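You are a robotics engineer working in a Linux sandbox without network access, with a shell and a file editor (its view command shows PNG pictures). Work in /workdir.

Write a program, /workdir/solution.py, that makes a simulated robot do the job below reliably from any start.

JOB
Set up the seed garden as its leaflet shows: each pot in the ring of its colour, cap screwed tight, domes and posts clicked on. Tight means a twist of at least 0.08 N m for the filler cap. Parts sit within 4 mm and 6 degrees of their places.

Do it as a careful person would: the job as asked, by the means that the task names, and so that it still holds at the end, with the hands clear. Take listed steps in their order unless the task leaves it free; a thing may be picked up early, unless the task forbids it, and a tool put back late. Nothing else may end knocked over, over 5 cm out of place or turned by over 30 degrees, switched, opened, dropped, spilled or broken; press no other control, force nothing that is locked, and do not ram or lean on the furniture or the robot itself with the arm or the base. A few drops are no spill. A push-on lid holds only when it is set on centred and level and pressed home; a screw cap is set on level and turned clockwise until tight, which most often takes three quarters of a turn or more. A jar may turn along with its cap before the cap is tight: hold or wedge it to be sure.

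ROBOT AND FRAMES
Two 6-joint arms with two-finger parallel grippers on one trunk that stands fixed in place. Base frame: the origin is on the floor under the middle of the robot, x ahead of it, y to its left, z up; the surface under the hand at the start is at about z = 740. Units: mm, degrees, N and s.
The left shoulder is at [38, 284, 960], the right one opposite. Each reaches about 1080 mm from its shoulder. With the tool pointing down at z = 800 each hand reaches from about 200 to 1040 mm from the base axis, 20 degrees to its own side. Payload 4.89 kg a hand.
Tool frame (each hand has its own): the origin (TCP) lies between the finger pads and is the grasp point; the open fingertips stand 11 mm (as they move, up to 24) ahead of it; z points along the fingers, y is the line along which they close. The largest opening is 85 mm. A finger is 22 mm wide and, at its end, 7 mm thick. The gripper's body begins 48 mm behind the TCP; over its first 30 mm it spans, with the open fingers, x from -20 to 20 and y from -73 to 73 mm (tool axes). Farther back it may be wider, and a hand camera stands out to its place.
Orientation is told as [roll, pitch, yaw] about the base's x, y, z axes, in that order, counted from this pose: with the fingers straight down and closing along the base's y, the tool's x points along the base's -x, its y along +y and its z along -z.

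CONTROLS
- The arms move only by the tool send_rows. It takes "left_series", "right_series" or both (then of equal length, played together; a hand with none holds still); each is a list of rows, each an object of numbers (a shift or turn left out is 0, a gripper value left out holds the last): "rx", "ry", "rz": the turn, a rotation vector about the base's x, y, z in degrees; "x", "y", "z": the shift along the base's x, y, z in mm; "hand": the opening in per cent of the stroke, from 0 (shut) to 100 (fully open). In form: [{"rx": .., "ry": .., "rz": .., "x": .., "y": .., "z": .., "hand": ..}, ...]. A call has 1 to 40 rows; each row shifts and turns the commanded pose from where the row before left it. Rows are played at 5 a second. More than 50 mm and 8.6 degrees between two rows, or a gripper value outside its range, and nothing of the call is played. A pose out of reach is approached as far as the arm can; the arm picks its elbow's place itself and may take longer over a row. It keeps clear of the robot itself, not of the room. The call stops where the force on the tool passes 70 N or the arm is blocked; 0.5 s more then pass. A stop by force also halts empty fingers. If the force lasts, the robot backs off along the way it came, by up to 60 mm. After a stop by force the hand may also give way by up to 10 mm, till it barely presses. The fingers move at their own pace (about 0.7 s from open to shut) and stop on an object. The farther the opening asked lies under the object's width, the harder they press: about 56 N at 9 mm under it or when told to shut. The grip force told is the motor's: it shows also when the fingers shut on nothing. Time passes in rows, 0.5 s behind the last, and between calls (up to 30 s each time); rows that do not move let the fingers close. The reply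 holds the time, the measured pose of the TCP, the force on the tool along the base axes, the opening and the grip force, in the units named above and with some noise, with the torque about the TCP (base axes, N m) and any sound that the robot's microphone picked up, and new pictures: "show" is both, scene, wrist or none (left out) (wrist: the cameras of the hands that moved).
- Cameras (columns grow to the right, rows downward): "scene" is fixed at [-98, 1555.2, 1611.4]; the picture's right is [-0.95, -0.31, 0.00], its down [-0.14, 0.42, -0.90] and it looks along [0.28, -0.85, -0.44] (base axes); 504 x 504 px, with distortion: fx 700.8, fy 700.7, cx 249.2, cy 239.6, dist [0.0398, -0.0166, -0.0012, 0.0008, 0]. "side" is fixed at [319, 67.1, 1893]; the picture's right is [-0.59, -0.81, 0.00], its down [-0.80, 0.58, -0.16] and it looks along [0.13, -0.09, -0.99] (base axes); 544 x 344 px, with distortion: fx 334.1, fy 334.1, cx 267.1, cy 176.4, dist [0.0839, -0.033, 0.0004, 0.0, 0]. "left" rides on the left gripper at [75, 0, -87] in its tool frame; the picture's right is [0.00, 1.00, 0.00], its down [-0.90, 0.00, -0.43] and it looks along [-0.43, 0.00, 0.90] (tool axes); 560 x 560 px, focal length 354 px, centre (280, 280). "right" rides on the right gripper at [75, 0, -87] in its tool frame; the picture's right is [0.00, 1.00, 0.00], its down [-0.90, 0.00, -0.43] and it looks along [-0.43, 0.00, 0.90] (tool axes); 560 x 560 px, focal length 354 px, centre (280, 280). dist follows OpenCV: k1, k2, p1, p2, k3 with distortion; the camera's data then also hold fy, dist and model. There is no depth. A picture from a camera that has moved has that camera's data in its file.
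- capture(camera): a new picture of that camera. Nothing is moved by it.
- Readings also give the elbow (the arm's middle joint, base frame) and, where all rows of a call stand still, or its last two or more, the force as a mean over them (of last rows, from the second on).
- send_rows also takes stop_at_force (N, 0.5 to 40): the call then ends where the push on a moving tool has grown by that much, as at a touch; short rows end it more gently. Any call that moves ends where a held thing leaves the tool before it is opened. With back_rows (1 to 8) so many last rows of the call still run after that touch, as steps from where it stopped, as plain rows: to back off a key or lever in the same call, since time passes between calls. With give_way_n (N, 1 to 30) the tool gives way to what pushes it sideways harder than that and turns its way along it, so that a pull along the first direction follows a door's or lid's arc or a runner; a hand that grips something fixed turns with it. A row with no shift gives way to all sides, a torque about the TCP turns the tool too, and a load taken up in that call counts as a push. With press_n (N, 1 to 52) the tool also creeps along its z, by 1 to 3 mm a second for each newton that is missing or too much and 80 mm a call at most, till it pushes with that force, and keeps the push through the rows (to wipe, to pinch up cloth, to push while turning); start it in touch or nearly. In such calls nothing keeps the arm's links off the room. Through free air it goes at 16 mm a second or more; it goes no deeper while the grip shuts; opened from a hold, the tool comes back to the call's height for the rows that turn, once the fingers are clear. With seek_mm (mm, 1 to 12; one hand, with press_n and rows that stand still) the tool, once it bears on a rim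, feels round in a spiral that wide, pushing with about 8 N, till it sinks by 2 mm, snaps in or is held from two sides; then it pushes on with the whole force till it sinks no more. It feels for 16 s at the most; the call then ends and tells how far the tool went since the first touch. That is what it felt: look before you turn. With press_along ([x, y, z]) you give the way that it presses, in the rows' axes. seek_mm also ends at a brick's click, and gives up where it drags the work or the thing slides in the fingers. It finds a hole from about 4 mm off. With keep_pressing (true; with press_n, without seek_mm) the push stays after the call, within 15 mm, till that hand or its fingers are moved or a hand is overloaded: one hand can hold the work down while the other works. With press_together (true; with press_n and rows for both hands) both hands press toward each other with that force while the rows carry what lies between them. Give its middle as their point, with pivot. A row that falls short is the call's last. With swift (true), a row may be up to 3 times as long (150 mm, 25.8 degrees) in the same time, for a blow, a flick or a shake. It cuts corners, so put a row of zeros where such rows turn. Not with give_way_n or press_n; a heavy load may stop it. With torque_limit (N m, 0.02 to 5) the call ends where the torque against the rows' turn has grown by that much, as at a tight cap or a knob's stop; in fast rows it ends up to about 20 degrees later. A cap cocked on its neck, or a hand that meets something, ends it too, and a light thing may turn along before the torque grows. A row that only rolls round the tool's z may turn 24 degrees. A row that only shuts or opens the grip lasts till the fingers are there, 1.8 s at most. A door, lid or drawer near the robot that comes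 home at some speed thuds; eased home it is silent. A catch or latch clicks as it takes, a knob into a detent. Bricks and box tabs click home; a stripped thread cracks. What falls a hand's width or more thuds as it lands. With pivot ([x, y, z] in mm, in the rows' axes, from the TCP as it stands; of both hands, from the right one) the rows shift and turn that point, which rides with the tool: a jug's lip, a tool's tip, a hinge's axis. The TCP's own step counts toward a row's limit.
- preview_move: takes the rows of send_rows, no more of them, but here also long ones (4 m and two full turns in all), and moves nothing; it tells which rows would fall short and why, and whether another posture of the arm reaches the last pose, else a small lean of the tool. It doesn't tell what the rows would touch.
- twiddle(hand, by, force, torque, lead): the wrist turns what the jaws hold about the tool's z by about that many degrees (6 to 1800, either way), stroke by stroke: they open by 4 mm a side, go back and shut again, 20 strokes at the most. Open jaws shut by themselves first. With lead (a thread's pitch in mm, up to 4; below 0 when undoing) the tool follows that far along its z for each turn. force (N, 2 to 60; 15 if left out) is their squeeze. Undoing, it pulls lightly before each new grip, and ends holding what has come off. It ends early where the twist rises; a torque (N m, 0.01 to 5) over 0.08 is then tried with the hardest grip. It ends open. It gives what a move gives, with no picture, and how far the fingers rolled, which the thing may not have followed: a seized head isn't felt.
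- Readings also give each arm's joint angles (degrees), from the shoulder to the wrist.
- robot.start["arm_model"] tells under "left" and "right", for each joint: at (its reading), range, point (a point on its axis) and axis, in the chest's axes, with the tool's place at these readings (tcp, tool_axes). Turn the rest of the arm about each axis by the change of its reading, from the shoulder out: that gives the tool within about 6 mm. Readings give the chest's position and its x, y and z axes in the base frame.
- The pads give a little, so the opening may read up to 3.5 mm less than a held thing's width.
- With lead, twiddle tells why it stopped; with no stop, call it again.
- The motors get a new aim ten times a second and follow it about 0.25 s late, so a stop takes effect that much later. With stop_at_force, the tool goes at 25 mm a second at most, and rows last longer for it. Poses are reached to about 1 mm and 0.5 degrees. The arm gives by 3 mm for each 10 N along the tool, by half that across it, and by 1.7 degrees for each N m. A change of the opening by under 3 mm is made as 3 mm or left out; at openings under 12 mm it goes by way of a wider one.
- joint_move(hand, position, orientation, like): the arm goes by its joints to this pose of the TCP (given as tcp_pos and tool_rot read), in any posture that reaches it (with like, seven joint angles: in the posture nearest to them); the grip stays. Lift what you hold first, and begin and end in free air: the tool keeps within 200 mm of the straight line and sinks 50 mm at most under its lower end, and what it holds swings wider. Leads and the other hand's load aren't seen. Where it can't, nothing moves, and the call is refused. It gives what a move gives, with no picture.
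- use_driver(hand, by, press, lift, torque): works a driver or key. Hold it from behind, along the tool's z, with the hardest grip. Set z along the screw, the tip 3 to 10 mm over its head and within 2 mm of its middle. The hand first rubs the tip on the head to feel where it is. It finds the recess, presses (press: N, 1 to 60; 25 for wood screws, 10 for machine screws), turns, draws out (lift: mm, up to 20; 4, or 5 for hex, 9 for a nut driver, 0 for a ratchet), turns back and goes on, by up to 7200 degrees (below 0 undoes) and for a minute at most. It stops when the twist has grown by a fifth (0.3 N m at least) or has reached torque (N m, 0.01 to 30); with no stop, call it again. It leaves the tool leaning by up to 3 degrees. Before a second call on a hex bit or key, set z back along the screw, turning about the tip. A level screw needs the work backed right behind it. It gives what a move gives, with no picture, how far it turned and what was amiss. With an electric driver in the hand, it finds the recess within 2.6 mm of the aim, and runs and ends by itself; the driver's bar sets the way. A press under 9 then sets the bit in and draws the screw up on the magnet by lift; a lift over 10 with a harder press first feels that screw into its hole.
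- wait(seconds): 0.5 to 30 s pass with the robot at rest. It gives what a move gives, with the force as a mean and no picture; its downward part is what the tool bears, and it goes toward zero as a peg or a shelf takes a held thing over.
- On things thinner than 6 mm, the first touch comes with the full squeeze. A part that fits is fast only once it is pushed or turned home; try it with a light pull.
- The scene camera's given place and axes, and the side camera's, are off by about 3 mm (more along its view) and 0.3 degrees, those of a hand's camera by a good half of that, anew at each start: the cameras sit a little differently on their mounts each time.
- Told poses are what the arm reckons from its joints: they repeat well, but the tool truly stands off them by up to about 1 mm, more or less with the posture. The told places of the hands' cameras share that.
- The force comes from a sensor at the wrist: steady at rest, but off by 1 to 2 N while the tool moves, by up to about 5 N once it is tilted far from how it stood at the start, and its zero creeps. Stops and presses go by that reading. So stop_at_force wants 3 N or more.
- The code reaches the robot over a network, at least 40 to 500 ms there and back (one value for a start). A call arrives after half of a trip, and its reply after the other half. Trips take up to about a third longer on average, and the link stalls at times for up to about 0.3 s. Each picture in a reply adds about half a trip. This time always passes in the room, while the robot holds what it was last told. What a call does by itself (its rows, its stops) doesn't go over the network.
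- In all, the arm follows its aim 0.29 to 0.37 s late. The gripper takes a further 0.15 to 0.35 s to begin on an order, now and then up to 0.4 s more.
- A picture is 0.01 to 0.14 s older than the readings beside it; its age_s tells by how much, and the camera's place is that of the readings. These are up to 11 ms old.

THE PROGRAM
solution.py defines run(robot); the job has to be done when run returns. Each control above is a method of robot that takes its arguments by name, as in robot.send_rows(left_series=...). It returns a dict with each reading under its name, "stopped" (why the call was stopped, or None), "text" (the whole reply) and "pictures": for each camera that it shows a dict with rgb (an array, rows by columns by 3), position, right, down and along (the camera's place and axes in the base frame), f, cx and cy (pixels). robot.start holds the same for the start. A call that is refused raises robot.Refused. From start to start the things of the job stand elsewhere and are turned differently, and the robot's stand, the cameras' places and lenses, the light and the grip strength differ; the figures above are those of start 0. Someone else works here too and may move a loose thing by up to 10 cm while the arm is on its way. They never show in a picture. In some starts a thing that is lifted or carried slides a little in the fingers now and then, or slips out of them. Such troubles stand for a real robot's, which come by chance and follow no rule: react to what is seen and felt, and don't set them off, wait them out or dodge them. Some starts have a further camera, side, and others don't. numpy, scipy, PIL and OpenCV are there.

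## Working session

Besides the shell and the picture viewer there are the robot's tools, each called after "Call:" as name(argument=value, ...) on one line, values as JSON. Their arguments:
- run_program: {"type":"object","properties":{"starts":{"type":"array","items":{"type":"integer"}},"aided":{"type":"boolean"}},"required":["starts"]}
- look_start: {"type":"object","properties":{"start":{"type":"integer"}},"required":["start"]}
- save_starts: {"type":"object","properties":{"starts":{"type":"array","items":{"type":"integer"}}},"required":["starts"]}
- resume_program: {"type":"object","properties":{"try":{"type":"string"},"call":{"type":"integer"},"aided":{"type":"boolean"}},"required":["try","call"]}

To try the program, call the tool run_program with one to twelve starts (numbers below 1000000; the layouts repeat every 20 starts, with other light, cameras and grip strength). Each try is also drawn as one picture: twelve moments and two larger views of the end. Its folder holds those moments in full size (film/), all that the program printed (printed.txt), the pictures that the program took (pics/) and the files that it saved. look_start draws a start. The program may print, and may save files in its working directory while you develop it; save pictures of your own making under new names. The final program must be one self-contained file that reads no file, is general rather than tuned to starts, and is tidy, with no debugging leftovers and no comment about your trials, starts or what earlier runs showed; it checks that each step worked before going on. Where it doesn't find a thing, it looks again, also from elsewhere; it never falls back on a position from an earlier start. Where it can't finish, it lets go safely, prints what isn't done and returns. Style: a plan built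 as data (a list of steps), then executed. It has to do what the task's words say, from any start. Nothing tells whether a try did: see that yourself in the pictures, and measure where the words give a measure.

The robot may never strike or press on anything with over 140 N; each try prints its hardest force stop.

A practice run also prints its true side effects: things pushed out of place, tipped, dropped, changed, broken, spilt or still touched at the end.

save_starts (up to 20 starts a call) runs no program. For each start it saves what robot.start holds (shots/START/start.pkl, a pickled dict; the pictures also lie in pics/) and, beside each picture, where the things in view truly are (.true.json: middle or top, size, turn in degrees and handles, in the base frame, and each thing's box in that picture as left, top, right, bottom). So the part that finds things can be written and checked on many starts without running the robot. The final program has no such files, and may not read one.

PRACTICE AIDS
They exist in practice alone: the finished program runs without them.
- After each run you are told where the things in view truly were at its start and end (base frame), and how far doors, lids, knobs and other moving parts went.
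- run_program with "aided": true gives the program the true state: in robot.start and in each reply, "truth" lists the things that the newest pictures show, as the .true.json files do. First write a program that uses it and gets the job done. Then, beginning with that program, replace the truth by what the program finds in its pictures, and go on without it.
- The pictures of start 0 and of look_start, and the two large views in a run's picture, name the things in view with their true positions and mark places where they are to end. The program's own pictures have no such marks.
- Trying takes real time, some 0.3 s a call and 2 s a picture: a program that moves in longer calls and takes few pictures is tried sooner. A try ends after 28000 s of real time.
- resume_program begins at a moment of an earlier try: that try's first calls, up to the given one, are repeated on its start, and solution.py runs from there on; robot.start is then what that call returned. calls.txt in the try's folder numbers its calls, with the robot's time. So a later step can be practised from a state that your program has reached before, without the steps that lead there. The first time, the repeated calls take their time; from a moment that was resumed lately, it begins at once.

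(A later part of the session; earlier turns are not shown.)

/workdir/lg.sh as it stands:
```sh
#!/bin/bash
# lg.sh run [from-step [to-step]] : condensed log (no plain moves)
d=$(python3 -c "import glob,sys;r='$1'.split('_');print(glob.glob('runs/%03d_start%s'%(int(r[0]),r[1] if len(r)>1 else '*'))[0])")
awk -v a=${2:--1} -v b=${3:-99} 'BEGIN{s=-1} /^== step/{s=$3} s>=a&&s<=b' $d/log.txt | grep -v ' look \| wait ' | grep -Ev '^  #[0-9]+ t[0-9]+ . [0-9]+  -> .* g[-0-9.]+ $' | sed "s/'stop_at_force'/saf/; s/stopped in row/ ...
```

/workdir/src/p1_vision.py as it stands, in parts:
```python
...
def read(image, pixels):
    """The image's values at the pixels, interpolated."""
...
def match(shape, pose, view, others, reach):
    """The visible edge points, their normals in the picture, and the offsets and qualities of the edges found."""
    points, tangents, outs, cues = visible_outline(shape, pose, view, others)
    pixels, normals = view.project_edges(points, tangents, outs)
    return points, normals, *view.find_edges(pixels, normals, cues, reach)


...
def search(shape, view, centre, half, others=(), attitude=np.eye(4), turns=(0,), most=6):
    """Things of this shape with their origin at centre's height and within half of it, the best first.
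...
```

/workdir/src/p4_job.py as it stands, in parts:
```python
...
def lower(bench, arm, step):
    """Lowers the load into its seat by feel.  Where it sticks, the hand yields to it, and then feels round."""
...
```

```bash
cd /workdir && W=230 ./lg.sh 25_16 | sed -n '/step 2 /,$p' | cut -c1-230 | head -48
```

```text
== step 2 cap -> deck  (call 94, real 339s)
  #95 t215 l 14 [54.0] -> [312.5 282.4 948.2] [0.2 -0.1 0.0] F[0.0 0.4 -0.3] T[0.020 -0.010 0.030] w54.2 g0.1 
     follow cap [96] 0.91 [310.8 281.4 750.8] h0.0 l0.0 d[-1.9 -1.4 0.0]  TRUE[0 -0 -1] tilt0
  #98 t224 l 30 {saf: 6} -> [310.6 281.6 807.0] [-0.2 0.2 0.0] F[-0.7 0.1 0.8] T[-0.010 -0.130 0.020] w54.2 g0.0 
     follow cap [96, 99] 0.82 [310.7 281.4 750.8] h0.0 l0.0 d[-0.1 0.1 0.0]  TRUE[0 -0 -1] tilt0
  #100 t228 l 10 {saf: 6} -> [310.7 281.8 776.3] [-0.2 0.2 0.0] F[-0.7 0.2 0.7] T[-0.020 -0.100 0.010] w54.2 g0.2 
  #101 t230 l 3 [22.0] -> [310.7 281.8 776.7] [-0.2 0.2 0.0] F[-0.7 0.2 1.0] T[0.040 0.050 0.020] w33.9 g43.2 
     follow deck [104] 0.99 [471.2 49.3 819.0] h-91.5 l0.0 d[0.5 -0.1 0.0]  TRUE[-0 -0 -1] tilt0
     load cap [104] 0.44 [533.3 11.6 902.8] h43.5 l0.3 d[-0.6 0.3 0.3] in hand [-0.6 -0.0 26.1] [-0.2 -0.3 -0.0] TRUE[-0 0 0] tilt0
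  #106 t241 l 3 {saf: 6} -> [502.8 -17.6 888.6] [-0.1 0.5 43.4] F[-0.2 0.5 0.0] T[-0.060 -0.030 0.020] w33.9 g42.9 
     load cap [107] 0.43 [503.2 -17.3 862.4] h43.4 l0.2 d[-0.1 0.1 0.0] in hand [-0.7 0.0 26.2] [-0.2 -0.3 -0.0] TRUE[-0 0 1] tilt0
  #109 t246 l 13 {saf: 5} -> [503.2 -17.7 859.7] [-0.2 0.4 43.5] F[0.2 -0.3 1.1] T[-0.010 -0.050 0.020] w33.9 g43.0 row 11: TOUCH
  #113 t258 l 31 {'press_n': 8, 'press_along': [0, 0, -1], 'torque_limit': 0.085} -> [503.5 -17.7 858.9] [-0.2 0.4 -80.5] F[-0.9 0.7 7.3] T[0.090 0.020 0.040] w33.9 g43.3 
  #114 t260 l 3 [44.0] -> [503.4 -17.7 858.9] [-0.2 0.4 -80.6] F[-0.2 -0.2 0.6] T[0.020 -0.060 0.020] w44.1 g0.1 
  #118 t271 l 6 {saf: 6} -> [503.5 -17.4 859.0] [-0.3 0.5 82.1] F[0.0 -0.3 0.2] T[0.060 0.000 0.020] w44.1 g0.1 
  #119 t273 l 3 [22.0] -> [503.7 -17.4 859.3] [-0.4 0.5 82.1] F[-0.1 -0.3 0.4] T[0.010 -0.090 0.010] w32.9 g42.2 
  #120 t282 l 40 {'press_n': 8, 'press_along': [0, 0, -1], 'torque_limit': 0.085} -> [503.9 -18.6 858.1] [-0.4 0.4 -77.7] F[-0.9 -2.0 8.4] T[0.010 0.020 0.050] w32.9 g41.8 
  #121 t285 l 3 [44.0] -> [503.8 -18.5 858.1] [-0.4 0.4 -77.7] F[-0.3 0.4 0.5] T[-0.040 -0.050 0.020] w43.8 g0.0 
  #126 t298 l 7 {saf: 6} -> [503.6 -16.0 858.1] [-0.5 0.6 81.9] F[0.1 0.0 0.3] T[0.010 -0.010 0.020] w43.8 g0.0 
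  #127 t300 l 3 [22.0] -> [503.6 -16.0 858.2] [-0.5 0.6 81.9] F[0.0 -0.1 0.7] T[-0.020 -0.060 0.020] w33.6 g42.8 
  #128 t309 l 40 {'press_n': 8, 'press_along': [0, 0, -1], 'torque_limit': 0.085} -> [504.4 -19.7 857.1] [-0.6 0.4 -77.9] F[-0.6 -2.6 8.2] T[0.070 0.070 0.020] w33.6 g43.1 
  #129 t311 l 3 [44.0] -> [504.4 -19.7 857.1] [-0.6 0.4 -77.9] F[0.2 0.4 0.3] T[-0.090 0.050 0.010] w43.8 g0.0 
  #134 t324 l 6 {saf: 6} -> [503.2 -14.6 857.3] [-0.6 0.3 81.8] F[-0.2 0.1 0.2] T[-0.010 -0.040 0.020] w43.8 g0.1 
  #135 t326 l 3 [22.0] -> [503.3 -14.5 857.5] [-0.4 0.7 81.8] F[-0.2 -0.3 0.4] T[0.070 -0.040 0.000] w33.6 g42.6 
  #136 t331 l 40 {'press_n': 8, 'press_along': [0, 0, -1], 'torque_limit': 0.085} -> [505.9 -17.4 857.0] [-0.5 0.8 1.0] F[-1.1 0.2 0.8] T[0.000 -0.140 -0.060] w33.6 g42.9 row 21: the torque grew by the amount asked; the commanded 
  #157 t359 l 3 [44.0] -> [506.2 -18.2 857.3] [-0.4 1.0 -6.4] F[-0.1 -0.2 0.1] T[-0.010 0.060 0.010] w44.4 g0.0 
     follow deck [162] 0.49 [471.1 48.2 819.0] h-91.3 l0.0 d[-0.2 -1.0 0.0]  TRUE[1 -0 3] tilt3
     sits cap [162, 159] 0.34 [503.8 -18.4 833.2] h-91.5 l0.0 d[0.3 -0.8 2.4]  TRUE[0 -1 -2] tilt3
  MISHAP the cap does not sit in its place
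== step 2 cap -> deck  (call 162, real 655s)
     follow deck [166] 0.48 [471.1 48.2 819.0] h-91.3 l0.0 d[-0.2 -1.0 0.0]  TRUE[1 -0 3] tilt3
     sits cap [166, 163] 0.44 [504.0 -18.1 829.5] h-91.5 l0.0 d[0.6 -0.5 -1.4]  TRUE[-0 -1 2] tilt3
     search cap #169 z751 0.5s 0.00 [443 120 751]; 0.00 [553 -30 751]
     search cap #169 z741 0.3s 0.00 [443 122 741]; 0.00 [556 -25 741]
     search cap #172 z751 0.3s 0.09 [428 42 751]; 0.00 [543 -20 751]
     search cap #172 z741 0.2s 0.00 [478 25 741]; 0.00 [548 -20 741]
     search cap #175 z751 0.1s 0.05 [538 -16 751]; 0.00 [513 -58 751]
     search cap #175 z741 0.1s 0.05 [541 -16 741]; 0.00 [513 -63 741]
     search cap #178 z751 0.2s 0.37 [481 -78 751]; 0.20 [429 -77 751]
     search cap #178 z741 0.2s 0.37 [481 -76 741]; 0.20 [427 -75 741]
     search cap #181 z751 0.1s 0.00 [481 42 751]; 0.00 [518 7 751]
     search cap #181 z741 0.1s 0.10 [518 28 741]; 0.00 [473 17 741]
  MISHAP the cap is nowhere to be seen
== step 2 cap -> deck  (call 181, real 675s)
     follow deck [185] 0.48 [471.0 48.2 819.0] h-91.3 l0.0 d[-0.3 -1.0 0.0]  TRUE[1 -0 3] tilt3
     sits cap [185, 182] 0.32 [504.4 -17.9 829.1] h-91.5 l0.0 d[1.0 -0.3 -1.8]  TRUE[-0 -1 2] tilt3
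     search cap #188 z751 0.1s 0.00 [443 120 751]; 0.00 [478 20 751]
     search cap #188 z741 0.1s 0.00 [443 122 741]; 0.00 [443 52 741]
```

```bash
cd /workdir && grep -E "^  #(1(1[6-9]|2[0-9]|3[0-9]|4[0-6])) " runs/025_start10/log.txt | cut -c1-170 | sed "s/{'press_n': 8, 'press_along': \[0, 0, -1\], 'torque_limit': 0.085}/P/"; ls runs/025_start10 runs/025_start10/film
```

```text
  #116 t255 l 3 [22.0] -> [526.2 28.2 857.3] [0.1 1.1 81.8] F[-0.1 -0.9 0.4] T[0.110 -0.040 0.010] w33.7 g44.0 
  #117 t264 l 40 P -> [527.1 25.1 855.6] [0.1 0.9 -77.9] F[-2.7 1.4 9.4] T[0.060 0.010 0.030] w33.7 g44.6 
  #118 t267 l 3 [44.0] -> [527.1 25.1 855.7] [0.1 0.9 -78.0] F[-0.6 -0.2 0.1] T[0.040 -0.070 -0.020] w44.4 g0.0 
  #119 t268 l 4  -> [527.4 25.8 876.8] [0.1 0.9 -78.0] F[-0.4 -0.5 0.2] T[0.100 -0.080 -0.020] w44.4 g0.0 
  #120 t269 l 3  -> [527.5 24.7 879.3] [0.1 0.9 -78.0] F[-0.2 -0.4 -0.1] T[0.040 -0.010 -0.010] w44.4 g0.0 
  #121 t274 l 22  -> [524.7 28.6 879.1] [0.1 0.7 82.0] F[-0.3 -0.8 0.0] T[0.120 -0.050 0.000] w44.4 g0.1 
  #122 t276 l 3  -> [526.3 28.5 880.3] [-0.1 1.1 81.9] F[-0.5 -0.3 0.1] T[0.000 -0.050 -0.010] w44.4 g0.1 
  #123 t278 l 6 {'stop_at_force': 6} -> [526.3 28.6 855.9] [-0.1 1.1 81.9] F[0.2 -0.6 0.6] T[0.080 0.020 -0.010] w44.0 g0.1 
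  #124 t279 l 3 [22.0] -> [526.3 28.6 856.0] [-0.2 1.1 81.9] F[0.1 -0.6 0.8] T[0.080 0.000 0.000] w33.2 g43.7 
  #125 t281 l 40 P -> [526.4 28.6 855.9] [-0.2 1.1 76.5] F[0.4 -0.5 0.9] T[0.060 0.050 -0.050] w33.2 g44.0 
  #126 t282 l 1  -> [526.4 28.6 855.9] [-0.2 1.1 75.0] F[-1.1 -0.3 0.2] T[0.020 -0.090 0.050] w33.2 g44.2 
  #127 t283 l wait {'seconds': 0.5} -> [526.4 28.6 855.9] [-0.2 1.1 75.1] F[-0.8 -0.1 0.1] T[0.010 -0.080 0.020] w33.2 g43.6 
  #128 t284 l wait {'seconds': 0.5} -> [526.4 28.6 855.9] [-0.2 1.1 75.1] F[-0.8 -0.2 0.1] T[0.000 -0.080 0.020] w33.2 g43.8 
  #129 t285 l wait {'seconds': 0.5} -> [526.4 28.6 855.9] [-0.2 1.1 75.1] F[-0.8 -0.2 0.0] T[0.010 -0.080 0.020] w33.2 g43.7 
  #130 t286 l 1  -> [526.4 28.6 855.9] [-0.2 1.1 73.6] F[-0.2 -0.5 0.8] T[0.060 0.030 0.100] w33.2 g43.9 
  #131 t287 l wait {'seconds': 0.5} -> [526.4 28.6 855.9] [-0.2 1.1 73.6] F[-0.1 -0.4 0.6] T[0.050 0.020 0.090] w33.2 g43.8 
  #132 t288 l wait {'seconds': 0.5} -> [526.4 28.6 855.9] [-0.2 1.1 73.6] F[-0.1 -0.4 0.6] T[0.020 0.030 0.090] w33.2 g43.8 
  #133 t289 l wait {'seconds': 0.5} -> [526.4 28.6 855.9] [-0.2 1.1 73.6] F[-0.1 -0.4 0.6] T[0.030 0.010 0.090] w33.2 g44.0 
  #134 t290 l 1  -> [526.2 27.5 856.2] [-0.6 1.4 71.9] F[-1.4 -2.7 1.5] T[-0.100 -0.220 0.130] w33.7 g42.6 
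  #135 t291 l wait {'seconds': 0.5} -> [526.6 27.6 856.3] [-0.4 1.4 72.0] F[-0.1 -3.1 0.9] T[-0.090 -0.150 0.040] w33.2 g42.0 
  #136 t292 l wait {'seconds': 0.5} -> [526.6 27.6 856.3] [-0.4 1.4 72.0] F[0.0 -3.2 0.9] T[-0.080 -0.160 0.040] w33.2 g42.8 
  #137 t294 l wait {'seconds': 0.5} -> [526.6 27.6 856.3] [-0.4 1.4 72.0] F[0.0 -3.2 0.8] T[-0.080 -0.160 0.050] w33.2 g42.2 
  #138 t294 l 1  -> [527.1 27.9 856.4] [-0.4 1.4 70.8] F[-0.7 -4.4 0.1] T[-0.210 -0.120 0.180] w33.2 g42.3 
  #139 t296 l wait {'seconds': 0.5} -> [527.2 27.9 856.4] [-0.4 1.4 70.8] F[-0.5 -4.4 0.2] T[-0.160 -0.100 0.170] w33.2 g42.2 
  #140 t297 l wait {'seconds': 0.5} -> [527.2 27.9 856.4] [-0.4 1.4 70.8] F[-0.5 -4.4 0.2] T[-0.200 -0.080 0.170] w33.2 g42.3 
  #141 t298 l wait {'seconds': 0.5} -> [527.2 27.9 856.4] [-0.4 1.3 70.8] F[-0.4 -4.4 0.2] T[-0.160 -0.090 0.160] w33.2 g42.2 
  #142 t300 l 3 [44.0] -> [527.1 28.3 856.1] [0.0 0.9 70.8] F[0.0 -1.6 0.6] T[0.060 0.010 0.000] w44.0 g0.1 
  #143 t301 l 4  -> [527.1 28.3 880.1] [-0.1 1.0 70.8] F[-0.4 -0.6 -0.2] T[0.100 -0.060 -0.010] w44.0 g0.1 
  #144 look left
  #146 t304 l 7  -> [538.7 65.1 952.1] [0.0 0.2 70.8] F[-0.4 -0.3 0.1] T[0.110 -0.020 0.000] w44.0 g0.1 
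runs/025_start10:
calls.txt
film
film.png
log.txt
pics
printed.txt
solution.py
state0.pkl
state1.pkl
state2.pkl
state3.pkl
views.pkl

runs/025_start10/film:
00_0s.png
01_46s.png
02_72s.png
03_90s.png
04_108s.png
05_134s.png
06_170s.png
07_205s.png
08_242s.png
09_284s.png
10_355s.png
11_405s.png
```

```bash
cd /workdir && for s in 16 15 14; do echo == $s; awk '/step 2 cap/,/step 3/' runs/025_start$s/log.txt | awk '/torque grew/{f=1} f' | grep -E "^  #[0-9]+ t" | awk '/wait/{c++; if(c%3!=0) next} {print}' | head -18 | cut -c1-150 | sed "s/{'press_n': 8, 'press_along': \[0, 0, -1\], 'torque_limit': 0.085}/P/; s/wait {'seconds': 0.5}/W/"; done
```

```text
== 16
  #136 t331 l 40 P -> [505.9 -17.4 857.0] [-0.5 0.8 1.0] F[-1.1 0.2 0.8] T[0.000 -0.140
  #137 t332 l 1  -> [505.9 -17.5 857.0] [-0.5 0.8 -0.4] F[-0.9 0.4 0.0] T[-0.070 -0.080 0.120] w33.6 g43.5 
  #140 t336 l W -> [505.9 -17.4 857.0] [-0.5 0.8 -0.4] F[-1.0 0.1 0.1] T[-0.030 -0.090 0.100] w33.6 g42.2 
  #141 t338 l 1  -> [505.8 -17.5 857.0] [-0.5 0.8 -1.8] F[-0.4 -0.1 -0.2] T[-0.030 -0.020 0.140] w33.6 g42.6 
  #144 t342 l W -> [505.8 -17.5 857.0] [-0.5 0.8 -1.9] F[-0.7 -0.3 -0.0] T[0.050 -0.050 0.110] w33.6 g43.1 
  #145 t343 l 1  -> [505.8 -17.5 856.9] [-0.5 0.8 -3.2] F[-0.9 0.2 -0.4] T[-0.070 -0.080 0.130] w33.6 g42.6 
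  #148 t347 l W -> [506.4 -18.2 857.8] [-0.8 0.5 -3.5] F[0.6 -2.6 1.4] T[-0.220 -0.190 -0.030] w33.6 g43.1 
  #149 t348 l 1  -> [506.4 -18.2 857.4] [-0.8 0.7 -4.7] F[-0.4 -0.5 2.1] T[-0.130 -0.120 0.160] w33.6 g42.9 
  #152 t352 l W -> [506.4 -18.3 857.3] [-0.8 0.7 -4.9] F[-0.6 -0.5 1.6] T[-0.080 -0.180 0.090] w33.6 g42.9 
  #153 t353 l 1  -> [506.3 -18.5 857.3] [-0.9 0.7 -6.1] F[-0.8 -1.2 -0.3] T[-0.010 -0.080 0.160] w33.6 g42.7 
  #156 t358 l W -> [506.4 -18.5 857.3] [-0.9 0.7 -6.2] F[-0.6 -1.2 -0.4] T[-0.030 -0.040 0.140] w33.6 g42.5 
  #157 t359 l 3 [44.0] -> [506.2 -18.2 857.3] [-0.4 1.0 -6.4] F[-0.1 -0.2 0.1] T[-0.010 0.060 0.010] w44.4 g0.0 
  #158 t361 l 4  -> [505.9 -17.9 881.9] [-0.5 0.8 -6.4] F[-0.3 0.1 -0.5] T[-0.020 -0.020 0.010] w44.4 g0.1 
  #161 t364 l 7  -> [544.7 -21.8 946.3] [0.1 0.0 -6.5] F[-0.4 0.1 0.2] T[-0.030 -0.100 0.010] w44.4 g0.1 
  #165 t368 l 3  -> [544.7 -21.8 946.4] [0.1 0.0 -6.5] F[-0.6 0.1 -0.1] T[0.020 -0.120 0.000] w44.4 g0.1 
  #168 t371 l 4  -> [540.1 -17.3 998.9] [0.1 5.0 0.2] F[-0.6 0.4 -0.7] T[-0.060 -0.040 0.010] w44.4 g0.1 
  #171 t374 l 5  -> [429.7 -17.6 998.2] [0.1 5.0 0.2] F[-0.4 0.2 -0.2] T[-0.080 -0.020 0.020] w44.4 g0.1 
  #174 t377 l 6  -> [539.9 122.7 999.3] [-0.1 5.1 -0.3] F[-0.2 0.2 -0.1] T[0.030 -0.040 0.010] w44.4 g0.1 
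== 15
  #122 t296 l 40 P -> [552.3 -20.3 854.3] [-0.7 0.9 78.6] F[1.0 -1.2 0.7] T[0.120 0.050
  #123 t297 l 1  -> [552.3 -20.4 854.3] [-0.6 0.9 77.5] F[0.3 -0.6 0.0] T[0.040 0.020 0.120] w33.6 g46.3 
  #126 t300 l W -> [552.3 -20.4 854.3] [-0.6 0.9 77.5] F[0.3 -0.8 -0.0] T[0.020 0.050 0.100] w33.6 g45.6 
  #127 t301 l 1  -> [552.4 -20.5 854.2] [-0.6 0.9 76.2] F[0.5 -1.3 -0.2] T[0.120 0.040 0.110] w33.6 g45.5 
  #130 t305 l W -> [552.4 -20.5 854.2] [-0.6 0.9 76.2] F[0.5 -1.4 -0.1] T[0.110 0.020 0.120] w33.6 g45.4 
  #131 t306 l 1  -> [552.5 -20.6 854.2] [-0.6 0.9 74.5] F[0.1 -1.0 0.3] T[0.050 0.000 0.150] w33.6 g45.4 
  #134 t310 l W -> [552.5 -20.6 854.2] [-0.6 0.9 74.4] F[0.3 -0.9 0.2] T[0.040 0.000 0.120] w33.6 g45.3 
  #135 t311 l 1  -> [552.5 -20.6 854.2] [-0.6 0.9 73.2] F[0.5 -0.9 0.0] T[0.030 0.030 0.150] w33.6 g46.3 
  #138 t314 l W -> [552.6 -20.7 854.2] [-0.6 0.9 73.1] F[0.5 -1.1 -0.0] T[0.030 0.000 0.120] w33.6 g46.0 
  #139 t315 l 1  -> [552.7 -20.8 854.2] [-0.6 0.9 71.7] F[0.7 -0.5 0.3] T[0.060 0.090 0.120] w33.6 g46.5 
  #142 t319 l W -> [552.7 -20.8 854.2] [-0.6 0.9 71.6] F[0.5 -1.0 -0.2] T[0.060 0.030 0.120] w33.6 g46.2 
  #143 t320 l 1  -> [552.7 -20.8 854.2] [-0.6 0.9 70.0] F[1.0 -1.1 0.0] T[0.120 0.040 0.140] w33.6 g46.0 
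  #146 t323 l W -> [552.7 -20.9 854.2] [-0.6 0.9 70.0] F[0.5 -1.2 -0.1] T[0.080 0.060 0.140] w33.6 g46.3 
  #147 t325 l 3 [44.0] -> [551.9 -20.4 854.2] [-0.6 0.9 70.0] F[0.3 -0.6 0.1] T[0.060 -0.010 0.020] w44.4 g0.0 
  #148 t327 l 4  -> [552.1 -20.4 879.4] [-0.6 0.9 70.0] F[0.0 -0.8 -0.2] T[0.120 0.000 0.000] w44.4 g0.2 
  #151 t330 l 7  -> [566.3 16.7 949.2] [0.0 0.0 70.0] F[-0.4 -0.3 -0.1] T[0.110 -0.040 0.000] w44.4 g0.1 
== 14
  #125 t294 l 40 P -> [566.9 -36.4 855.6] [0.7 0.0 73.3] F[0.7 -0.6 1.1] T[0.090 0.040 
  #126 t294 l 1  -> [567.0 -36.4 855.6] [0.7 0.0 72.5] F[0.6 -0.5 0.6] T[0.040 0.030 0.110] w32.8 g53.6 
  #129 t298 l W -> [567.0 -36.4 855.6] [0.7 0.0 72.5] F[0.5 -0.5 0.5] T[-0.010 0.030 0.100] w32.8 g53.8 
  #130 t299 l 1  -> [567.1 -36.5 855.5] [0.7 0.0 70.8] F[0.5 -0.1 0.5] T[-0.050 0.000 0.140] w32.8 g53.9 
  #133 t303 l W -> [567.1 -36.5 855.5] [0.7 0.0 70.8] F[0.9 -0.2 0.3] T[-0.010 0.010 0.130] w32.8 g53.5 
  #134 t304 l 1  -> [567.1 -36.6 855.7] [0.7 0.0 69.4] F[0.9 -0.6 0.4] T[0.040 0.040 0.140] w32.8 g53.8 
  #137 t307 l W -> [567.1 -36.6 855.7] [0.7 0.0 69.4] F[0.9 -0.2 0.4] T[-0.040 0.090 0.120] w32.8 g53.5 
  #138 t308 l 1  -> [567.3 -36.7 855.7] [0.7 0.0 67.8] F[0.6 -0.2 0.6] T[-0.010 -0.010 0.140] w32.8 g53.8 
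  #141 t312 l W -> [567.3 -36.7 855.7] [0.7 0.0 67.8] F[0.7 -0.6 0.4] T[0.030 0.010 0.130] w32.8 g53.7 
  #142 t313 l 1  -> [567.1 -36.1 855.7] [0.7 -0.1 66.6] F[1.9 -1.1 0.5] T[0.010 -0.060 0.150] w32.8 g53.4 
  #145 t316 l W -> [567.4 -36.1 855.5] [0.7 -0.1 66.6] F[2.3 -0.9 0.3] T[0.030 -0.030 0.150] w32.8 g53.1 
  #146 t318 l 3 [44.0] -> [567.4 -36.1 855.5] [0.7 -0.1 66.1] F[0.4 -0.3 0.1] T[0.000 -0.030 0.010] w43.6 g0.0 
  #147 t320 l 4  -> [566.9 -35.9 878.4] [0.7 -0.1 66.1] F[0.1 -0.2 -0.1] T[0.020 0.040 -0.010] w43.6 g0.0 
  #150 t322 l 7  -> [583.7 0.7 947.7] [0.2 0.1 66.0] F[0.2 0.2 0.2] T[0.100 0.030 0.000] w43.6 g0.0 
```

```bash
cd /workdir && W=230 ./lg.sh 25_15 | sed -n '/step 11 /,/step 13 /p' | cut -c1-200 | sed "s/'press_along': \[0, 0, -1\]//; s/ T\[[^]]*\]//" | head -75
```

```text
== step 11 dome 1 -> orange pot  (call 347, real 1077s)
  #348 t707 r 18 [61.2] -> [363.9 -343.6 897.3] [0.1 0.3 60.0] F[1.2 1.0 0.5] w60.9 g0.1 
     follow dome 1 [349] 0.99 [365.0 -344.3 750.2] h0.0 l0.0 d[0.9 -0.7 0.0]  TRUE[0 0 -1] tilt0
  #351 t713 r 16 {saf: 6} -> [365.1 -344.0 822.1] [0.1 0.3 60.0] F[0.7 1.3 1.2] w60.9 g0.0 
     follow dome 1 [349, 352] 0.92 [364.9 -344.2 750.2] h0.0 l0.0 d[-0.1 0.1 0.0]  TRUE[0 0 -1] tilt0
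  #353 t716 r 12 {saf: 6} -> [364.5 -343.9 777.1] [0.1 0.3 60.0] F[0.5 1.6 1.4] w60.9 g0.1 
  #354 t719 r 3 [36.7] -> [364.5 -343.8 777.2] [0.0 0.3 60.0] F[0.3 1.6 2.7] w40.2 g16.8 
     follow deck [357] 0.94 [515.1 43.4 818.4] h-86.5 l0.0 d[0.5 0.1 0.0]  TRUE[-1 -0 0] tilt0
     follow orange pot [357] 0.76 [503.3 -56.9 787.9] h-86.4 l0.0 d[0.6 -1.2 0.0]  TRUE[-1 1 -1] tilt0
     load dome 1 [357] 0.94 [519.5 -20.3 926.9] h63.2 l0.3 d[0.4 0.5 -1.1] in hand [0.5 0.0 25.6] [-0.1 -0.3 -0.0] TRUE[-0 0 -1] tilt0
     load dome 1 [359] 0.97 [502.9 -56.4 877.7] h123.5 l0.3 d[0.0 0.0 0.1] in hand [0.6 0.1 25.7] [-0.1 -0.5 -0.0] TRUE[0 1 -1] tilt0
  #361 t733 r 15 {saf: 5} -> [503.1 -56.6 873.5] [-0.3 0.6 123.5] F[0.9 1.7 1.1] w40.2 g17.1 row 12: TOUCH
  #362 t735 r 7 {'press_n': 10, , 'give_way_n': 2} -> [503.3 -56.4 873.2] [0.2 0.4 123.5] F[-0.1 0.5 9.1] w40.2 g17.5 
  #363 t737 r 8 {saf: 5} -> [503.1 -56.5 873.0] [0.1 0.5 123.5] F[0.5 1.2 0.8] w40.2 g17.0 row 5: TOUCH
  #364 t754 r 7 {'press_n': 10, , 'seek_mm': 6} -> [503.9 -57.7 868.6] [0.2 0.0 121.5] F[-0.2 1.6 8.5] w40.2 g17.4 went: [0.6, -1.3, -0.7]
  #365 t756 r 6 {saf: 5} -> [503.6 -57.9 869.0] [0.2 0.2 121.5] F[0.5 3.1 2.6] w40.2 g16.6 row 5: TOUCH
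  #366 t758 r 3 [51.2] -> [503.9 -59.1 869.0] [0.2 0.2 121.5] F[0.7 1.8 1.4] w51.1 g0.1 
  #368 t762 r 3 [0.0] -> [504.1 -58.4 908.7] [0.2 0.2 121.5] F[0.8 1.2 0.3] w0.0 g37.3 
  #369 t764 r 10 {saf: 5} -> [504.2 -58.3 898.4] [0.2 0.2 121.5] F[1.0 1.4 2.6] w0.0 g37.5 row 9: TOUCH
  #370 t767 r 7 {'press_n': 15, } -> [504.1 -57.9 896.7] [0.1 0.1 121.5] F[-0.3 1.4 11.9] w0.0 g36.1 heard: snap
  #371 t769 r 4 [51.2] -> [503.7 -57.9 910.5] [0.0 0.1 121.5] F[0.9 1.4 1.0] w51.4 g0.0 
  #372 t770 r 3 [51.2] -> [504.9 -58.3 916.7] [0.4 0.3 121.5] F[0.8 1.2 1.1] w51.4 g0.0 
     follow deck [376] 0.87 [517.5 42.3 818.4] h-85.6 l0.0 d[2.5 -1.1 0.0]  TRUE[-1 -0 0] tilt0
     sits dome 1 [376, 373] 0.78 [507.2 -60.0 841.9] h-86.4 l0.0 d[3.8 -3.1 0.5]  TRUE[-1 1 -1] tilt10
  MISHAP the dome 1 does not sit in its place
== step 11 dome 1 -> orange pot  (call 376, real 1234s)
     follow deck [380] 0.87 [517.8 42.5 818.4] h-85.6 l0.0 d[0.2 0.2 0.0]  TRUE[-1 -0 0] tilt0
     sits dome 1 [380, 377] 0.86 [507.3 -59.8 841.1] h-85.5 l0.0 d[-0.1 -1.6 -0.3]  TRUE[-1 1 -1] tilt10
     sits dome 1 [380] 0.88 [507.4 -59.8 841.4] h-85.5 l0.0 d[0.0 -1.6 0.0]  TRUE[-1 1 -1] tilt10
  #382 t781 r 3 [0.0] -> [507.1 -59.9 906.8] [0.0 0.0 121.6] F[1.1 1.3 1.1] w0.0 g35.7 
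  #383 t783 r 10 {saf: 5} -> [507.3 -59.5 897.3] [0.1 -0.1 121.6] F[0.6 1.0 2.6] w0.0 g35.5 row 9: TOUCH
  #384 t786 r 4 [51.2] -> [507.8 -59.5 917.1] [0.1 -0.3 121.6] F[0.8 1.6 1.0] w51.1 g0.1 
     follow deck [388] 0.88 [517.7 42.4 818.4] h-85.5 l0.0 d[-0.0 -0.0 0.0]  TRUE[-1 -0 0] tilt0
     sits dome 1 [388, 385] 0.68 [507.3 -60.0 842.5] h-85.5 l0.0 d[-0.3 -2.1 1.1]  TRUE[-1 1 -2] tilt10
     sits dome 1 [388] 0.85 [507.3 -59.7 841.4] h-85.5 l0.0 d[-0.3 -1.7 0.0]  TRUE[-1 1 -1] tilt10
== step 12 dome 2 -> yellow pot  (call 389, real 1256s)
  #390 t794 r 13 [61.2] -> [593.1 -327.8 897.0] [0.2 -0.1 60.0] F[0.8 1.5 1.0] w61.2 g0.0 
     follow dome 2 [391] 0.94 [592.8 -327.7 750.2] h0.0 l0.0 d[-0.3 -0.3 0.0]  TRUE[-77 -5 -1] tilt0
  #393 t800 r 16 {saf: 6} -> [593.4 -327.9 821.7] [0.2 0.3 60.0] F[0.9 1.2 0.7] w61.2 g0.0 
     follow dome 2 [391, 394] 0.90 [592.6 -327.6 750.2] h0.0 l0.0 d[-0.2 0.1 0.0]  TRUE[-77 -5 -1] tilt0
  #395 t804 r 12 {saf: 6} -> [592.8 -327.2 777.1] [0.2 0.4 60.0] F[1.1 1.2 1.2] w61.2 g0.1 
  #396 t806 r 3 [36.7] -> [592.8 -327.2 777.3] [0.2 0.4 60.0] F[1.0 1.3 1.4] w40.2 g18.5 
     follow deck [399] 0.97 [517.3 42.4 818.4] h-85.5 l0.0 d[-0.4 -0.1 0.0]  TRUE[-0 -0 0] tilt0
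     follow yellow pot [399] 0.72 [501.3 8.4 787.9] h-85.6 l0.0 d[0.3 -0.5 0.0]  TRUE[-1 -0 -1] tilt0
     load dome 2 [399] 0.92 [518.0 45.0 926.8] h64.2 l0.2 d[0.4 -0.0 -1.3] in hand [0.7 -0.1 25.5] [0.1 -0.4 0.0] TRUE[-12 -104 -86] tilt10
  #401 t816 r 4 {saf: 6} -> [502.1 9.2 903.3] [0.3 0.5 64.7] F[1.3 1.6 1.0] w40.2 g17.6 
     load dome 2 [402] 0.92 [501.6 8.4 877.6] h64.7 l0.3 d[0.1 0.1 -0.1] in hand [0.8 0.0 25.4] [0.1 -0.6 0.0] TRUE[4 -67 -37] tilt10
  #404 t821 r 15 {saf: 5} -> [502.4 9.5 874.1] [0.3 0.9 64.7] F[1.3 1.5 1.9] w40.2 g17.8 row 12: TOUCH
  #405 t823 r 7 {'press_n': 10, , 'give_way_n': 2} -> [502.6 9.8 873.1] [0.5 1.3 64.7] F[-0.0 0.7 8.6] w40.2 g17.9 
  #406 t825 r 9 {saf: 5} -> [502.6 9.8 872.8] [0.4 1.3 64.6] F[1.1 1.2 1.8] w40.2 g17.8 row 4: TOUCH
  #407 t842 r 7 {'press_n': 10, , 'seek_mm': 6} -> [496.2 13.0 869.0] [0.3 1.1 65.0] F[0.6 0.9 9.1] w40.2 g17.7 went: [-6.5, 3.1, -3.7]
  #408 t844 r 6 {saf: 5} -> [496.3 12.8 869.5] [0.4 0.9 65.0] F[1.7 0.4 2.5] w40.2 g17.9 row 4: TOUCH
  #409 t846 r 3 [51.2] -> [495.6 13.4 869.8] [0.4 0.9 65.0] F[1.4 1.0 1.4] w51.1 g0.1 
  #411 t850 r 3 [0.0] -> [495.5 11.5 909.2] [0.4 0.4 65.0] F[1.3 1.6 1.2] w0.0 g37.7 
  #412 t852 r 10 {saf: 5} -> [495.8 12.0 897.3] [0.4 0.4 65.1] F[1.0 1.9 2.6] w0.0 g37.1 row 10: TOUCH
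  #413 t855 r 7 {'press_n': 15, } -> [496.6 12.0 897.0] [0.2 0.3 65.0] F[0.1 0.8 12.9] w0.0 g36.1 
  #414 t857 r 7 {'press_n': 27, } -> [496.7 11.9 896.0] [0.2 0.3 65.1] F[-2.8 -1.1 24.8] w0.0 g35.6 heard: snap
  #415 t860 r 4 [51.2] -> [495.6 11.2 904.6] [0.4 0.5 65.0] F[1.2 1.6 0.8] w51.1 g0.0 
  #416 t861 r 3 [51.2] -> [497.1 12.3 916.7] [0.3 0.3 65.1] F[1.2 1.4 1.0] w51.1 g0.0 
     follow deck [420] 0.88 [515.0 45.1 818.4] h-85.5 l0.0 d[-2.3 2.8 0.0]  TRUE[-1 -0 0] tilt0
     sits dome 2 [420, 417] 0.92 [496.8 11.7 841.5] h-85.6 l0.0 d[-4.5 3.3 0.1]  TRUE[7 -68 -1] tilt10
  MISHAP the dome 2 does not sit in its place
== step 12 dome 2 -> yellow pot  (call 420, real 1424s)
     follow deck [424] 0.91 [515.1 45.3 818.4] h-85.5 l0.0 d[0.1 0.1 0.0]  TRUE[-1 -0 0] tilt0
     sits dome 2 [424, 421] 0.91 [497.1 11.4 839.5] h-85.5 l0.0 d[-2.0 0.3 -1.9]  TRUE[7 -67 1] tilt10
     sits dome 2 [424] 0.93 [497.0 11.9 841.4] h-85.5 l0.0 d[-2.1 0.7 0.0]  TRUE[7 -68 -1] tilt10
  #426 t871 r 3 [0.0] -> [497.1 12.2 906.5] [0.2 0.1 65.0] F[1.1 1.7 1.2] w0.0 g34.3 
  #427 t874 r 9 {saf: 5} -> [496.9 12.0 896.4] [0.2 0.1 65.0] F[1.2 1.5 2.1] w0.0 g36.3 row 8: TOUCH
  #428 t876 r 4 [51.2] -> [497.1 12.0 916.4] [0.1 0.0 65.0] F[0.9 1.3 1.0] w51.4 g0.1 
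     follow deck [432] 0.91 [515.3 44.9 818.4] h-85.5 l0.0 d[0.2 -0.3 0.0]  TRUE[-1 0 0] tilt0
     sits dome 2 [432, 429] 0.91 [497.0 11.5 841.3] h-85.6 l0.0 d[-2.1 0.3 -0.1]  TRUE[7 -68 -1] tilt10
     sits dome 2 [432] 0.92 [497.2 11.6 841.4] h-85.6 l0.0 d[-2.0 0.3 0.0]  TRUE[7 -68 -1] tilt10
== step 13 dome 3 -> purple pot  (call 433, real 1444s)
```

```bash
cd /workdir && cat > domes.py <<'E'
import re,sys,glob
for d in sorted(sum([glob.glob(f'runs/{int(r):03d}_start*') for r in sys.argv[1:]],[])):
    L=open(d+'/log.txt').read().split('== step ')
    for blk in L:
        m=re.match(r'(\d+) (dome \d)',blk)
        if not m: continue
        out=[];ih=None;pz=None;pot='';ld=''
        for l in blk.split('\n'):
            g=re.search(r'follow \w+ pot \S+ (\S+) \[(\S+) (\S+) (\S+)\].*TRUE(\[.*?\]) tilt(\d+)',l)
            if g: pz=float(g[4])+53.5; pot=f'pot{g[1]}{g[5]}t{g[6]}'; pxy=(float(g[2]),float(g[3]))
            g=re.search(r'load dome.*in hand \[(\S+) (\S+) (\S+)\].*TRUE(\[.*?\])',l)
            if g: ih=float(g[3]); out=[]; ld=f'ih{ih}'
            g=re.search(r'#\d+ t\d+ \w \d+ (\{.*\}) -> \[(\S+) (\S+) (\S+)\].* w(\S+) g(\S+)(.*)',l)
            if g and ih:
                w=float(g[5]); z=float(g[4])-pz-(ih if w>20 else 31+24)
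                k='T' if 'stop_at' in g[1] else 'G' if 'give' in g[1] else 'S' if 'seek' in g[1] else 'P'+re.search(r': (\d+)',g[1])[1]
                out.append(f"{k if w>20 else k.lower()}{z:.1f}"+('*' if 'snap' in g[7] else '')+(f"({float(g[2])-pxy[0]:.1f},{float(g[3])-pxy[1]:.1f})" if k in 'GS' or len(out)==0 else ''))
            g=re.search(r'sits dome \d \[\d+, \d+\] (\S+).* d(\[.*?\]).*TRUE(\[.*?\]) tilt(\d+)',l)
            if g: out.append(f'sits{g[1]}{g[2]}')
        if ih: print(d[5:].replace('_start','_'),m[2][-1],pot,ld,' '.join(out))
E
python3 domes.py 21 23 25
```

```text
021_3 1 pot0.59[-0 -1 -1]t0 ih25.9 T3.8(0.0,-1.8) G0.4(0.5,-1.6) T0.6 t-0.3 p15-0.5 p27-1.8* sits0.70[0.6 0.1 -1.8]
021_3 2 pot0.57[-1 -1 -1]t0 ih26.6 T0.0(0.3,-0.9) t-0.3 p15-1.6* sits0.80[0.7 -0.2 -0.3]
021_3 3 pot0.77[-0 -1 -1]t0 ih26.1 T4.1(-1.2,1.0) G0.3(-0.9,1.1) T0.5 t-0.4 p15-1.6* sits0.69[0.4 0.8 -0.2]
021_3 4 pot0.56[-1 -1 -1]t0 ih24.8 T0.5(-1.1,-0.7) t-0.4 p15-0.7 p27-1.7* sits0.76[1.0 -0.6 -1.5]
021_4 1 pot0.65[0 -0 -1]t0 ih25.2 T5.1(0.2,-0.2) G1.9(0.5,0.4) T2.1 t0.4 p15-0.9* sits0.87[-0.0 0.5 -0.8]
021_4 2 pot0.82[0 -1 -1]t0 ih21.8 T4.9(0.6,-0.3) G1.1(0.8,0.0) T1.4 t0.3 p15-1.0* sits0.87[-0.3 0.2 -1.5]
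021_4 3 pot0.58[0 -0 -1]t0 ih25.1 T1.9(1.5,-0.5) t0.4 p150.1 p27-1.0* sits0.84[0.1 1.0 -0.8]
021_4 4 pot0.74[1 -0 -1]t0 ih25.3 T2.1(0.7,-0.6) t0.4 p150.1 p27-1.1* sits0.71[0.6 0.4 -2.2]
021_6 1 pot0.65[-1 -0 -1]t0 ih25.8 T1.1(-1.7,0.8) t0.1 p15-1.3* sits0.78[-0.3 1.6 -0.0]
021_6 2 pot0.66[-1 -0 -1]t0 ih25.7 T1.2(1.0,1.1) t0.0 p15-0.3 p27-1.2* sits0.91[0.7 0.9 -0.8]
021_6 3 pot0.65[-2 -1 -1]t0 ih25.4 T1.1(-0.9,-0.3) t0.3 p15-0.1 p27-1.5* sits0.86[0.0 -0.9 -0.6]
021_6 4 pot0.61[-1 1 -1]t0 ih25.3 T1.3(-0.1,0.0) t0.3 p150.0 p27-1.2* sits0.88[0.1 0.7 -0.2]
023_7 1 pot0.54[0 0 -2]t0 ih25.8 T0.8(-0.3,0.6) t-0.3 p15-0.6 p27-2.0* sits0.85[-0.1 0.0 -0.1]
023_7 2 pot0.67[0 -0 -2]t0 ih25.3 T0.9(-0.5,0.3) t-0.3 p15-0.5 p27-1.8* sits0.92[-0.1 0.1 -0.2]
023_7 3 pot0.52[-1 -0 -2]t0 ih25.4 T3.9(0.0,-0.1) G0.4(0.3,0.0) T0.6 t-0.3 p15-0.6 p27-2.0* sits0.91[0.0 -0.3 -2.2]
023_7 4 pot0.51[0 0 -2]t0 ih29.3 T0.1(0.4,1.2) t-0.4 p15-0.8 p27-1.9* sits0.80[0.6 0.1 0.1]
023_8 1 pot0.77[-1 0 -1]t0 ih25.1 T1.3(-0.4,0.7) t0.0 p15-1.3* sits0.85[0.3 0.8 0.1]
023_8 2 pot0.66[-1 1 -1]t0 ih24.3 T4.6(0.8,0.5) G1.1(1.1,0.6) T1.2 t0.2 p15-0.2 p27-1.5* sits0.88[0.7 0.8 -0.3]
023_8 3 pot0.61[-0 -0 -1]t0 ih25.1 T4.6(0.3,-0.3) G1.1(0.6,0.2) T1.3 t0.1 p15-0.3 p27-1.2* sits0.85[0.3 -0.6 -0.4]
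023_8 4 pot0.54[-1 -1 -1]t0 ih25.0 T4.7(0.6,-0.5) G1.2(1.0,-0.1) T1.4 t0.2 p15-0.2 p27-1.2* sits0.78[0.7 0.3 -0.3]
023_9 1 pot0.76[0 -1 -1]t0 ih25.3 T2.1(-0.8,-0.4) t0.7 p15-0.7* sits0.81[-1.0 -0.8 -2.3]
023_9 2 pot0.68[1 -1 -1]t0 ih25.0 T2.2(-0.7,-0.7) t0.7 p150.3 p27-0.9* sits0.80[-0.3 -0.3 -1.0]
023_9 3 pot0.65[1 -0 -1]t0 ih26.0 T1.5(0.0,-0.3) t0.7 p150.4 p27-1.0* sits0.73[-0.8 -0.8 -0.2]
023_9 4 pot0.51[1 -0 -1]t0 ih26.8 T1.8(0.6,0.6) t0.4 p150.2 p27-1.0* sits0.84[0.4 -0.0 0.4]
025_12 1 pot0.49[-0 -1 -1]t0 ih25.7 T1.6(-0.1,-0.5) t0.8 p150.5 p27-0.8* sits0.85[0.5 0.2 -0.1]
025_12 2 pot0.75[-0 0 -1]t0 ih25.2 T1.8(0.5,0.2) t0.9 p150.6 p27-0.7* sits0.86[0.7 0.5 -0.8]
025_12 3 pot0.50[-0 -1 -1]t0 ih25.7 T5.5(0.4,-0.3) G1.4(1.1,-0.2) T1.5 t0.7 p150.4 p27-0.7* sits0.82[0.7 -0.2 -0.4]
025_12 4 pot0.57[-1 -1 -1]t0 ih27.5 T2.3(-0.2,1.6) t0.8 p150.5 p27-0.6* sits0.91[0.2 -0.4 -0.5]
025_13 1 pot0.71[1 1 -0]t0 ih24.9 T2.3(0.2,0.2) t0.9 p150.3 p27-0.6* sits0.88[0.4 0.6 0.3]
025_13 2 pot0.67[-0 1 -0]t0 ih24.7 T2.5(1.1,0.5) t0.8 p150.5 p27-0.8* sits0.86[0.3 0.7 -0.0]
025_13 3 pot0.56[0 0 -0]t0 ih25.4 T2.3(0.9,-1.0) t0.6 p15-0.5* sits0.91[0.9 0.2 -1.7]
025_13 4 pot0.63[-0 0 -0]t0 ih24.3 T2.2(0.0,0.4) t0.7 p150.4 p27-0.8* sits0.88[0.6 0.8 -0.5]
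025_14 1 pot0.58[-1 -0 -1]t0 ih25.9 T5.1(-0.7,-0.6) G1.6(-0.1,-0.6) T1.8 t1.0 p15-0.5* sits0.78[-0.5 -0.4 -0.3]
025_14 2 pot0.66[-0 1 -1]t0 ih24.3 T2.2(0.4,-0.2) t0.8 p150.3 p27-0.7* sits0.83[1.3 0.4 0.0]
025_14 3 pot0.51[1 0 -1]t0 ih25.5 T2.2(0.2,-0.3) t1.0 p150.7 p27-0.7* sits0.90[0.6 0.1 -1.9]
025_14 4 pot0.49[1 1 -1]t0 ih28.1 T-2.0(-0.2,1.5) t1.0 p150.6 p27-0.5* sits0.88[0.5 0.9 -0.6]
025_15 1 pot0.76[-1 1 -1]t0 ih25.7 T6.4(-0.2,0.3) G6.1(0.0,0.5) T5.9 S1.5(0.6,-0.8) T1.9 t2.0 p150.3* sits0.78[3.8 -3.1 0.5]
025_15 2 pot0.72[-1 -0 -1]t0 ih25.4 T7.3(1.1,1.1) G6.3(1.3,1.4) T6.0 S2.2(-5.1,4.6) T2.7 t0.9 p150.6 p27-0.4* sits0.92[-4.5 3.3 0.1]
025_15 3 pot0.65[-1 0 -1]t0 ih25.2 T6.4(-0.5,0.8) G2.5(-0.4,1.0) T2.7 t1.1 p150.8 p27-0.5* sits0.89[-0.8 1.1 -0.1]
025_15 4 pot0.62[-1 0 -1]t0 ih24.7 T6.2(0.7,0.6) G2.7(1.3,0.6) T2.9 t1.1 p150.7 p27-0.2* sits0.88[0.4 0.6 0.8]
```

```bash
cd /workdir && W=260 ./lg.sh 25_11 | sed -n '/step 2 /,$p' | cut -c1-250 | sed "s/'press_along': \[0, 0, -1\]//; s/ T\[[^]]*\]//" | head -34; echo; W=230 ./lg.sh 25_17 | sed -n '/step 11 /,$p' | cut -c1-200 | sed "s/ T\[[^]]*\]//" | head -22
```

```text
== step 2 cap -> deck  (call 76, real 309s)
  #77 t197 l 14 [54.0] -> [341.2 304.5 948.0] [-0.1 -0.2 0.0] F[-0.7 0.0 0.2] w54.5 g0.1 
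     follow cap [78] 0.83 [338.7 306.7 750.2] h-0.0 l0.0 d[-2.8 1.3 0.0]  TRUE[0 0 0] tilt0
  #80 t207 l 30 {saf: 6} -> [339.1 306.5 806.6] [-0.1 -0.2 0.0] F[-0.1 0.0 -0.2] w54.5 g0.1 
     follow cap [78, 81] 0.87 [338.5 306.8 750.2] h-0.0 l0.0 d[-0.2 0.1 0.0]  TRUE[0 0 0] tilt0
  #82 t211 l 10 {saf: 6} -> [339.2 306.4 775.8] [-0.1 -0.2 0.0] F[-0.3 0.2 0.9] w54.5 g0.2 
  #83 t213 l 3 [22.0] -> [339.2 306.3 775.8] [0.1 0.3 0.0] F[-0.2 -0.1 0.1] w22.5 g0.2 
  #84 t215 l 3 [54.5] -> [339.2 306.3 775.8] [0.1 0.3 0.0] F[-0.2 -0.2 -0.2] w54.5 g0.1 
  MISHAP the fingers did not close on the cap
== step 2 cap -> deck  (call 84, real 331s)
  #85 t219 l 9 [54.0] -> [338.5 306.8 947.1] [0.1 0.0 0.0] F[-0.8 -0.3 -0.1] w54.5 g0.0 
     follow cap [86] 0.00 [336.6 308.8 750.2] h-0.0 l0.0 d[-2.0 2.0 0.0]  TRUE[64 -34 0] tilt0
     search cap #86 z750 0.3s 0.90 [401 275 750]; 0.32 [347 178 750]
  MISHAP the cap has been moved
== step 2 cap -> deck  (call 86, real 335s)
  #87 t222 l 4 [54.0] -> [400.9 274.0 947.7] [0.1 0.0 0.0] F[0.3 -0.7 -0.3] w54.5 g0.0 
     follow cap [88] 0.90 [401.3 274.5 750.2] h-0.0 l0.0 d[0.4 -0.1 0.0]  TRUE[-0 0 0] tilt0
  #89 t226 l 6 [0.0] -> [409.2 272.6 851.9] [0.8 -1.3 -0.1] F[1.2 -20.4 83.3] w62.0 g16.3 stops so far: 1, the hardest at 84 N | row 6: the force on the tool passed its limit at 84 N (the readings are from after the stop); the 
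  MISHAP the left arm was row 6: the force on the tool passed its limit at 84 N (the readings are from after the stop); the commanded pose is now the measured one
== step 2 cap -> deck  (call 89, real 344s)
  #90 t227 l 8 [54.0] -> [408.0 272.1 947.5] [0.1 -1.4 -0.1] F[-0.7 -0.6 -1.0] w18.0 g2.9 stops so far: 1, the hardest at 84 N | row 4: the held thing left the tool; the commanded pose is now the measured one
  #91 t230 l 6 [54.0] -> [401.3 274.3 948.1] [0.2 -0.2 -0.1] F[-0.3 -0.4 -0.6] w54.5 g0.0 stops so far: 1, the hardest at 84 N
     follow cap [92] 0.78 [399.9 269.6 750.2] h-0.0 l0.0 d[-1.5 -4.9 0.0]  TRUE[0 0 0] tilt0
     check_neighbours post 2 [92] 0.21 [414.7 305.5 750.2] h0.0 l0.0 d[3.6 0.5 0.0] 
     search post #92 z750 0.6s 0.76 [484 308 750]; 0.44 [476 306 750]
     search post #92 z740 0.6s 0.77 [495 310 740]; 0.47 [515 315 740]
  #94 t235 l 4  -> [448.9 304.3 997.3] [-0.2 4.9 -0.1] F[-0.6 -0.2 -0.2] w54.5 g0.1 stops so far: 1, the hardest at 84 N
     search post #95 z750 0.8s 0.91 [484 308 750]; 0.32 [466 295 750]
     search post #95 z740 0.8s 0.85 [489 308 740]; 0.31 [468 295 740]
  #97 t240 l 5  -> [338.7 303.9 997.3] [-0.2 4.8 -0.1] F[-0.8 -0.3 -0.3] w54.5 g0.2 stops so far: 1, the hardest at 84 N
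     search post #98 z750 0.7s 0.36 [471 306 750]; 0.28 [477 250 750]
     search post #98 z740 0.8s 0.76 [490 306 740]; 0.30 [467 307 740]
  #100 t245 l 6  -> [448.8 444.5 997.3] [0.2 5.2 -0.1] F[0.0 -0.1 -0.3] w54.5 g0.0 stops so far: 1, the hardest at 84 N
     search post #101 z750 0.6s 0.83 [484 308 750]; 0.33 [499 286 750]

== step 11 dome 1 -> orange pot  (call 332, real 959s)
  #333 t619 r 17 [61.2] -> [303.7 -348.5 897.0] [-0.1 -0.2 -60.1] F[0.3 -0.3 -0.3] w60.8 g0.0 
     follow dome 1 [334] 1.00 [303.4 -350.2 750.1] h-0.0 l0.0 d[-0.6 -1.9 0.0]  TRUE[1 0 -1] tilt0
  #336 t626 r 16 {saf: 6} -> [304.4 -350.4 822.4] [0.1 0.0 -135.1] F[0.0 -0.5 -0.1] w60.8 g0.0 
     follow dome 1 [334, 337] 0.98 [303.4 -350.3 750.1] h-0.0 l0.0 d[0.0 -0.1 0.0]  TRUE[1 0 -1] tilt0
  #338 t628 r 12 {saf: 6} -> [304.5 -350.4 817.1] [0.0 0.0 -135.1] F[0.2 -0.5 0.1] w60.8 g0.0 right hand out of reach, approached as far as the arm can: row 4 (row 4: the arm woul
  MISHAP the right hand met something on its way down
== step 11 dome 1 -> orange pot  (call 340, real 974s)
  #341 t639 r 29 [61.2] -> [304.1 -350.0 896.5] [-0.1 0.0 44.8] F[0.1 -0.6 -0.7] w60.8 g0.1 
     follow dome 1 [342] 0.98 [303.3 -350.3 750.1] h-0.0 l0.0 d[-0.1 0.0 0.0]  TRUE[1 0 -1] tilt0
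  #344 t644 r 16 {saf: 6} -> [304.4 -350.2 821.3] [0.0 0.0 45.2] F[0.3 -0.2 -0.1] w60.8 g0.0 
     follow dome 1 [342, 345] 0.93 [303.6 -350.2 750.1] h-0.0 l0.0 d[0.2 0.2 0.0]  TRUE[0 0 -1] tilt0
  #346 t646 r 12 {saf: 6} -> [304.1 -350.2 816.9] [0.0 0.0 45.2] F[0.3 -0.5 -0.4] w60.8 g0.1 right hand out of reach, approached as far as the arm can: row 4 (row 4: the arm would
  MISHAP the right hand met something on its way down
== step 11 dome 1 -> orange pot  (call 348, real 989s)
  #349 t652 r 6 [61.2] -> [303.3 -350.0 896.3] [0.0 0.0 45.2] F[-0.4 -0.2 0.1] w60.8 g0.1 
     follow dome 1 [350] 0.99 [303.6 -350.4 750.1] h-0.0 l0.0 d[-0.0 -0.3 0.0]  TRUE[0 0 -1] tilt0
  #352 t658 r 16 {saf: 6} -> [303.6 -350.9 821.7] [0.0 0.0 44.7] F[-0.1 -0.3 0.2] w60.8 g0.1 
     follow dome 1 [350, 353] 0.95 [303.7 -350.3 750.1] h-0.0 l0.0 d[0.1 0.1 0.0]  TRUE[0 0 -1] tilt0
  #354 t659 r 12 {saf: 6} -> [303.6 -350.8 817.5] [0.0 0.0 44.7] F[0.2 -0.5 -0.1] w60.8 g0.0 right hand out of reach, approached as far as the arm can: row 4 (row 4: the arm would
  MISHAP the right hand met something on its way down
== step 11 dome 1 -> orange pot  (call 356, real 1001s)
```

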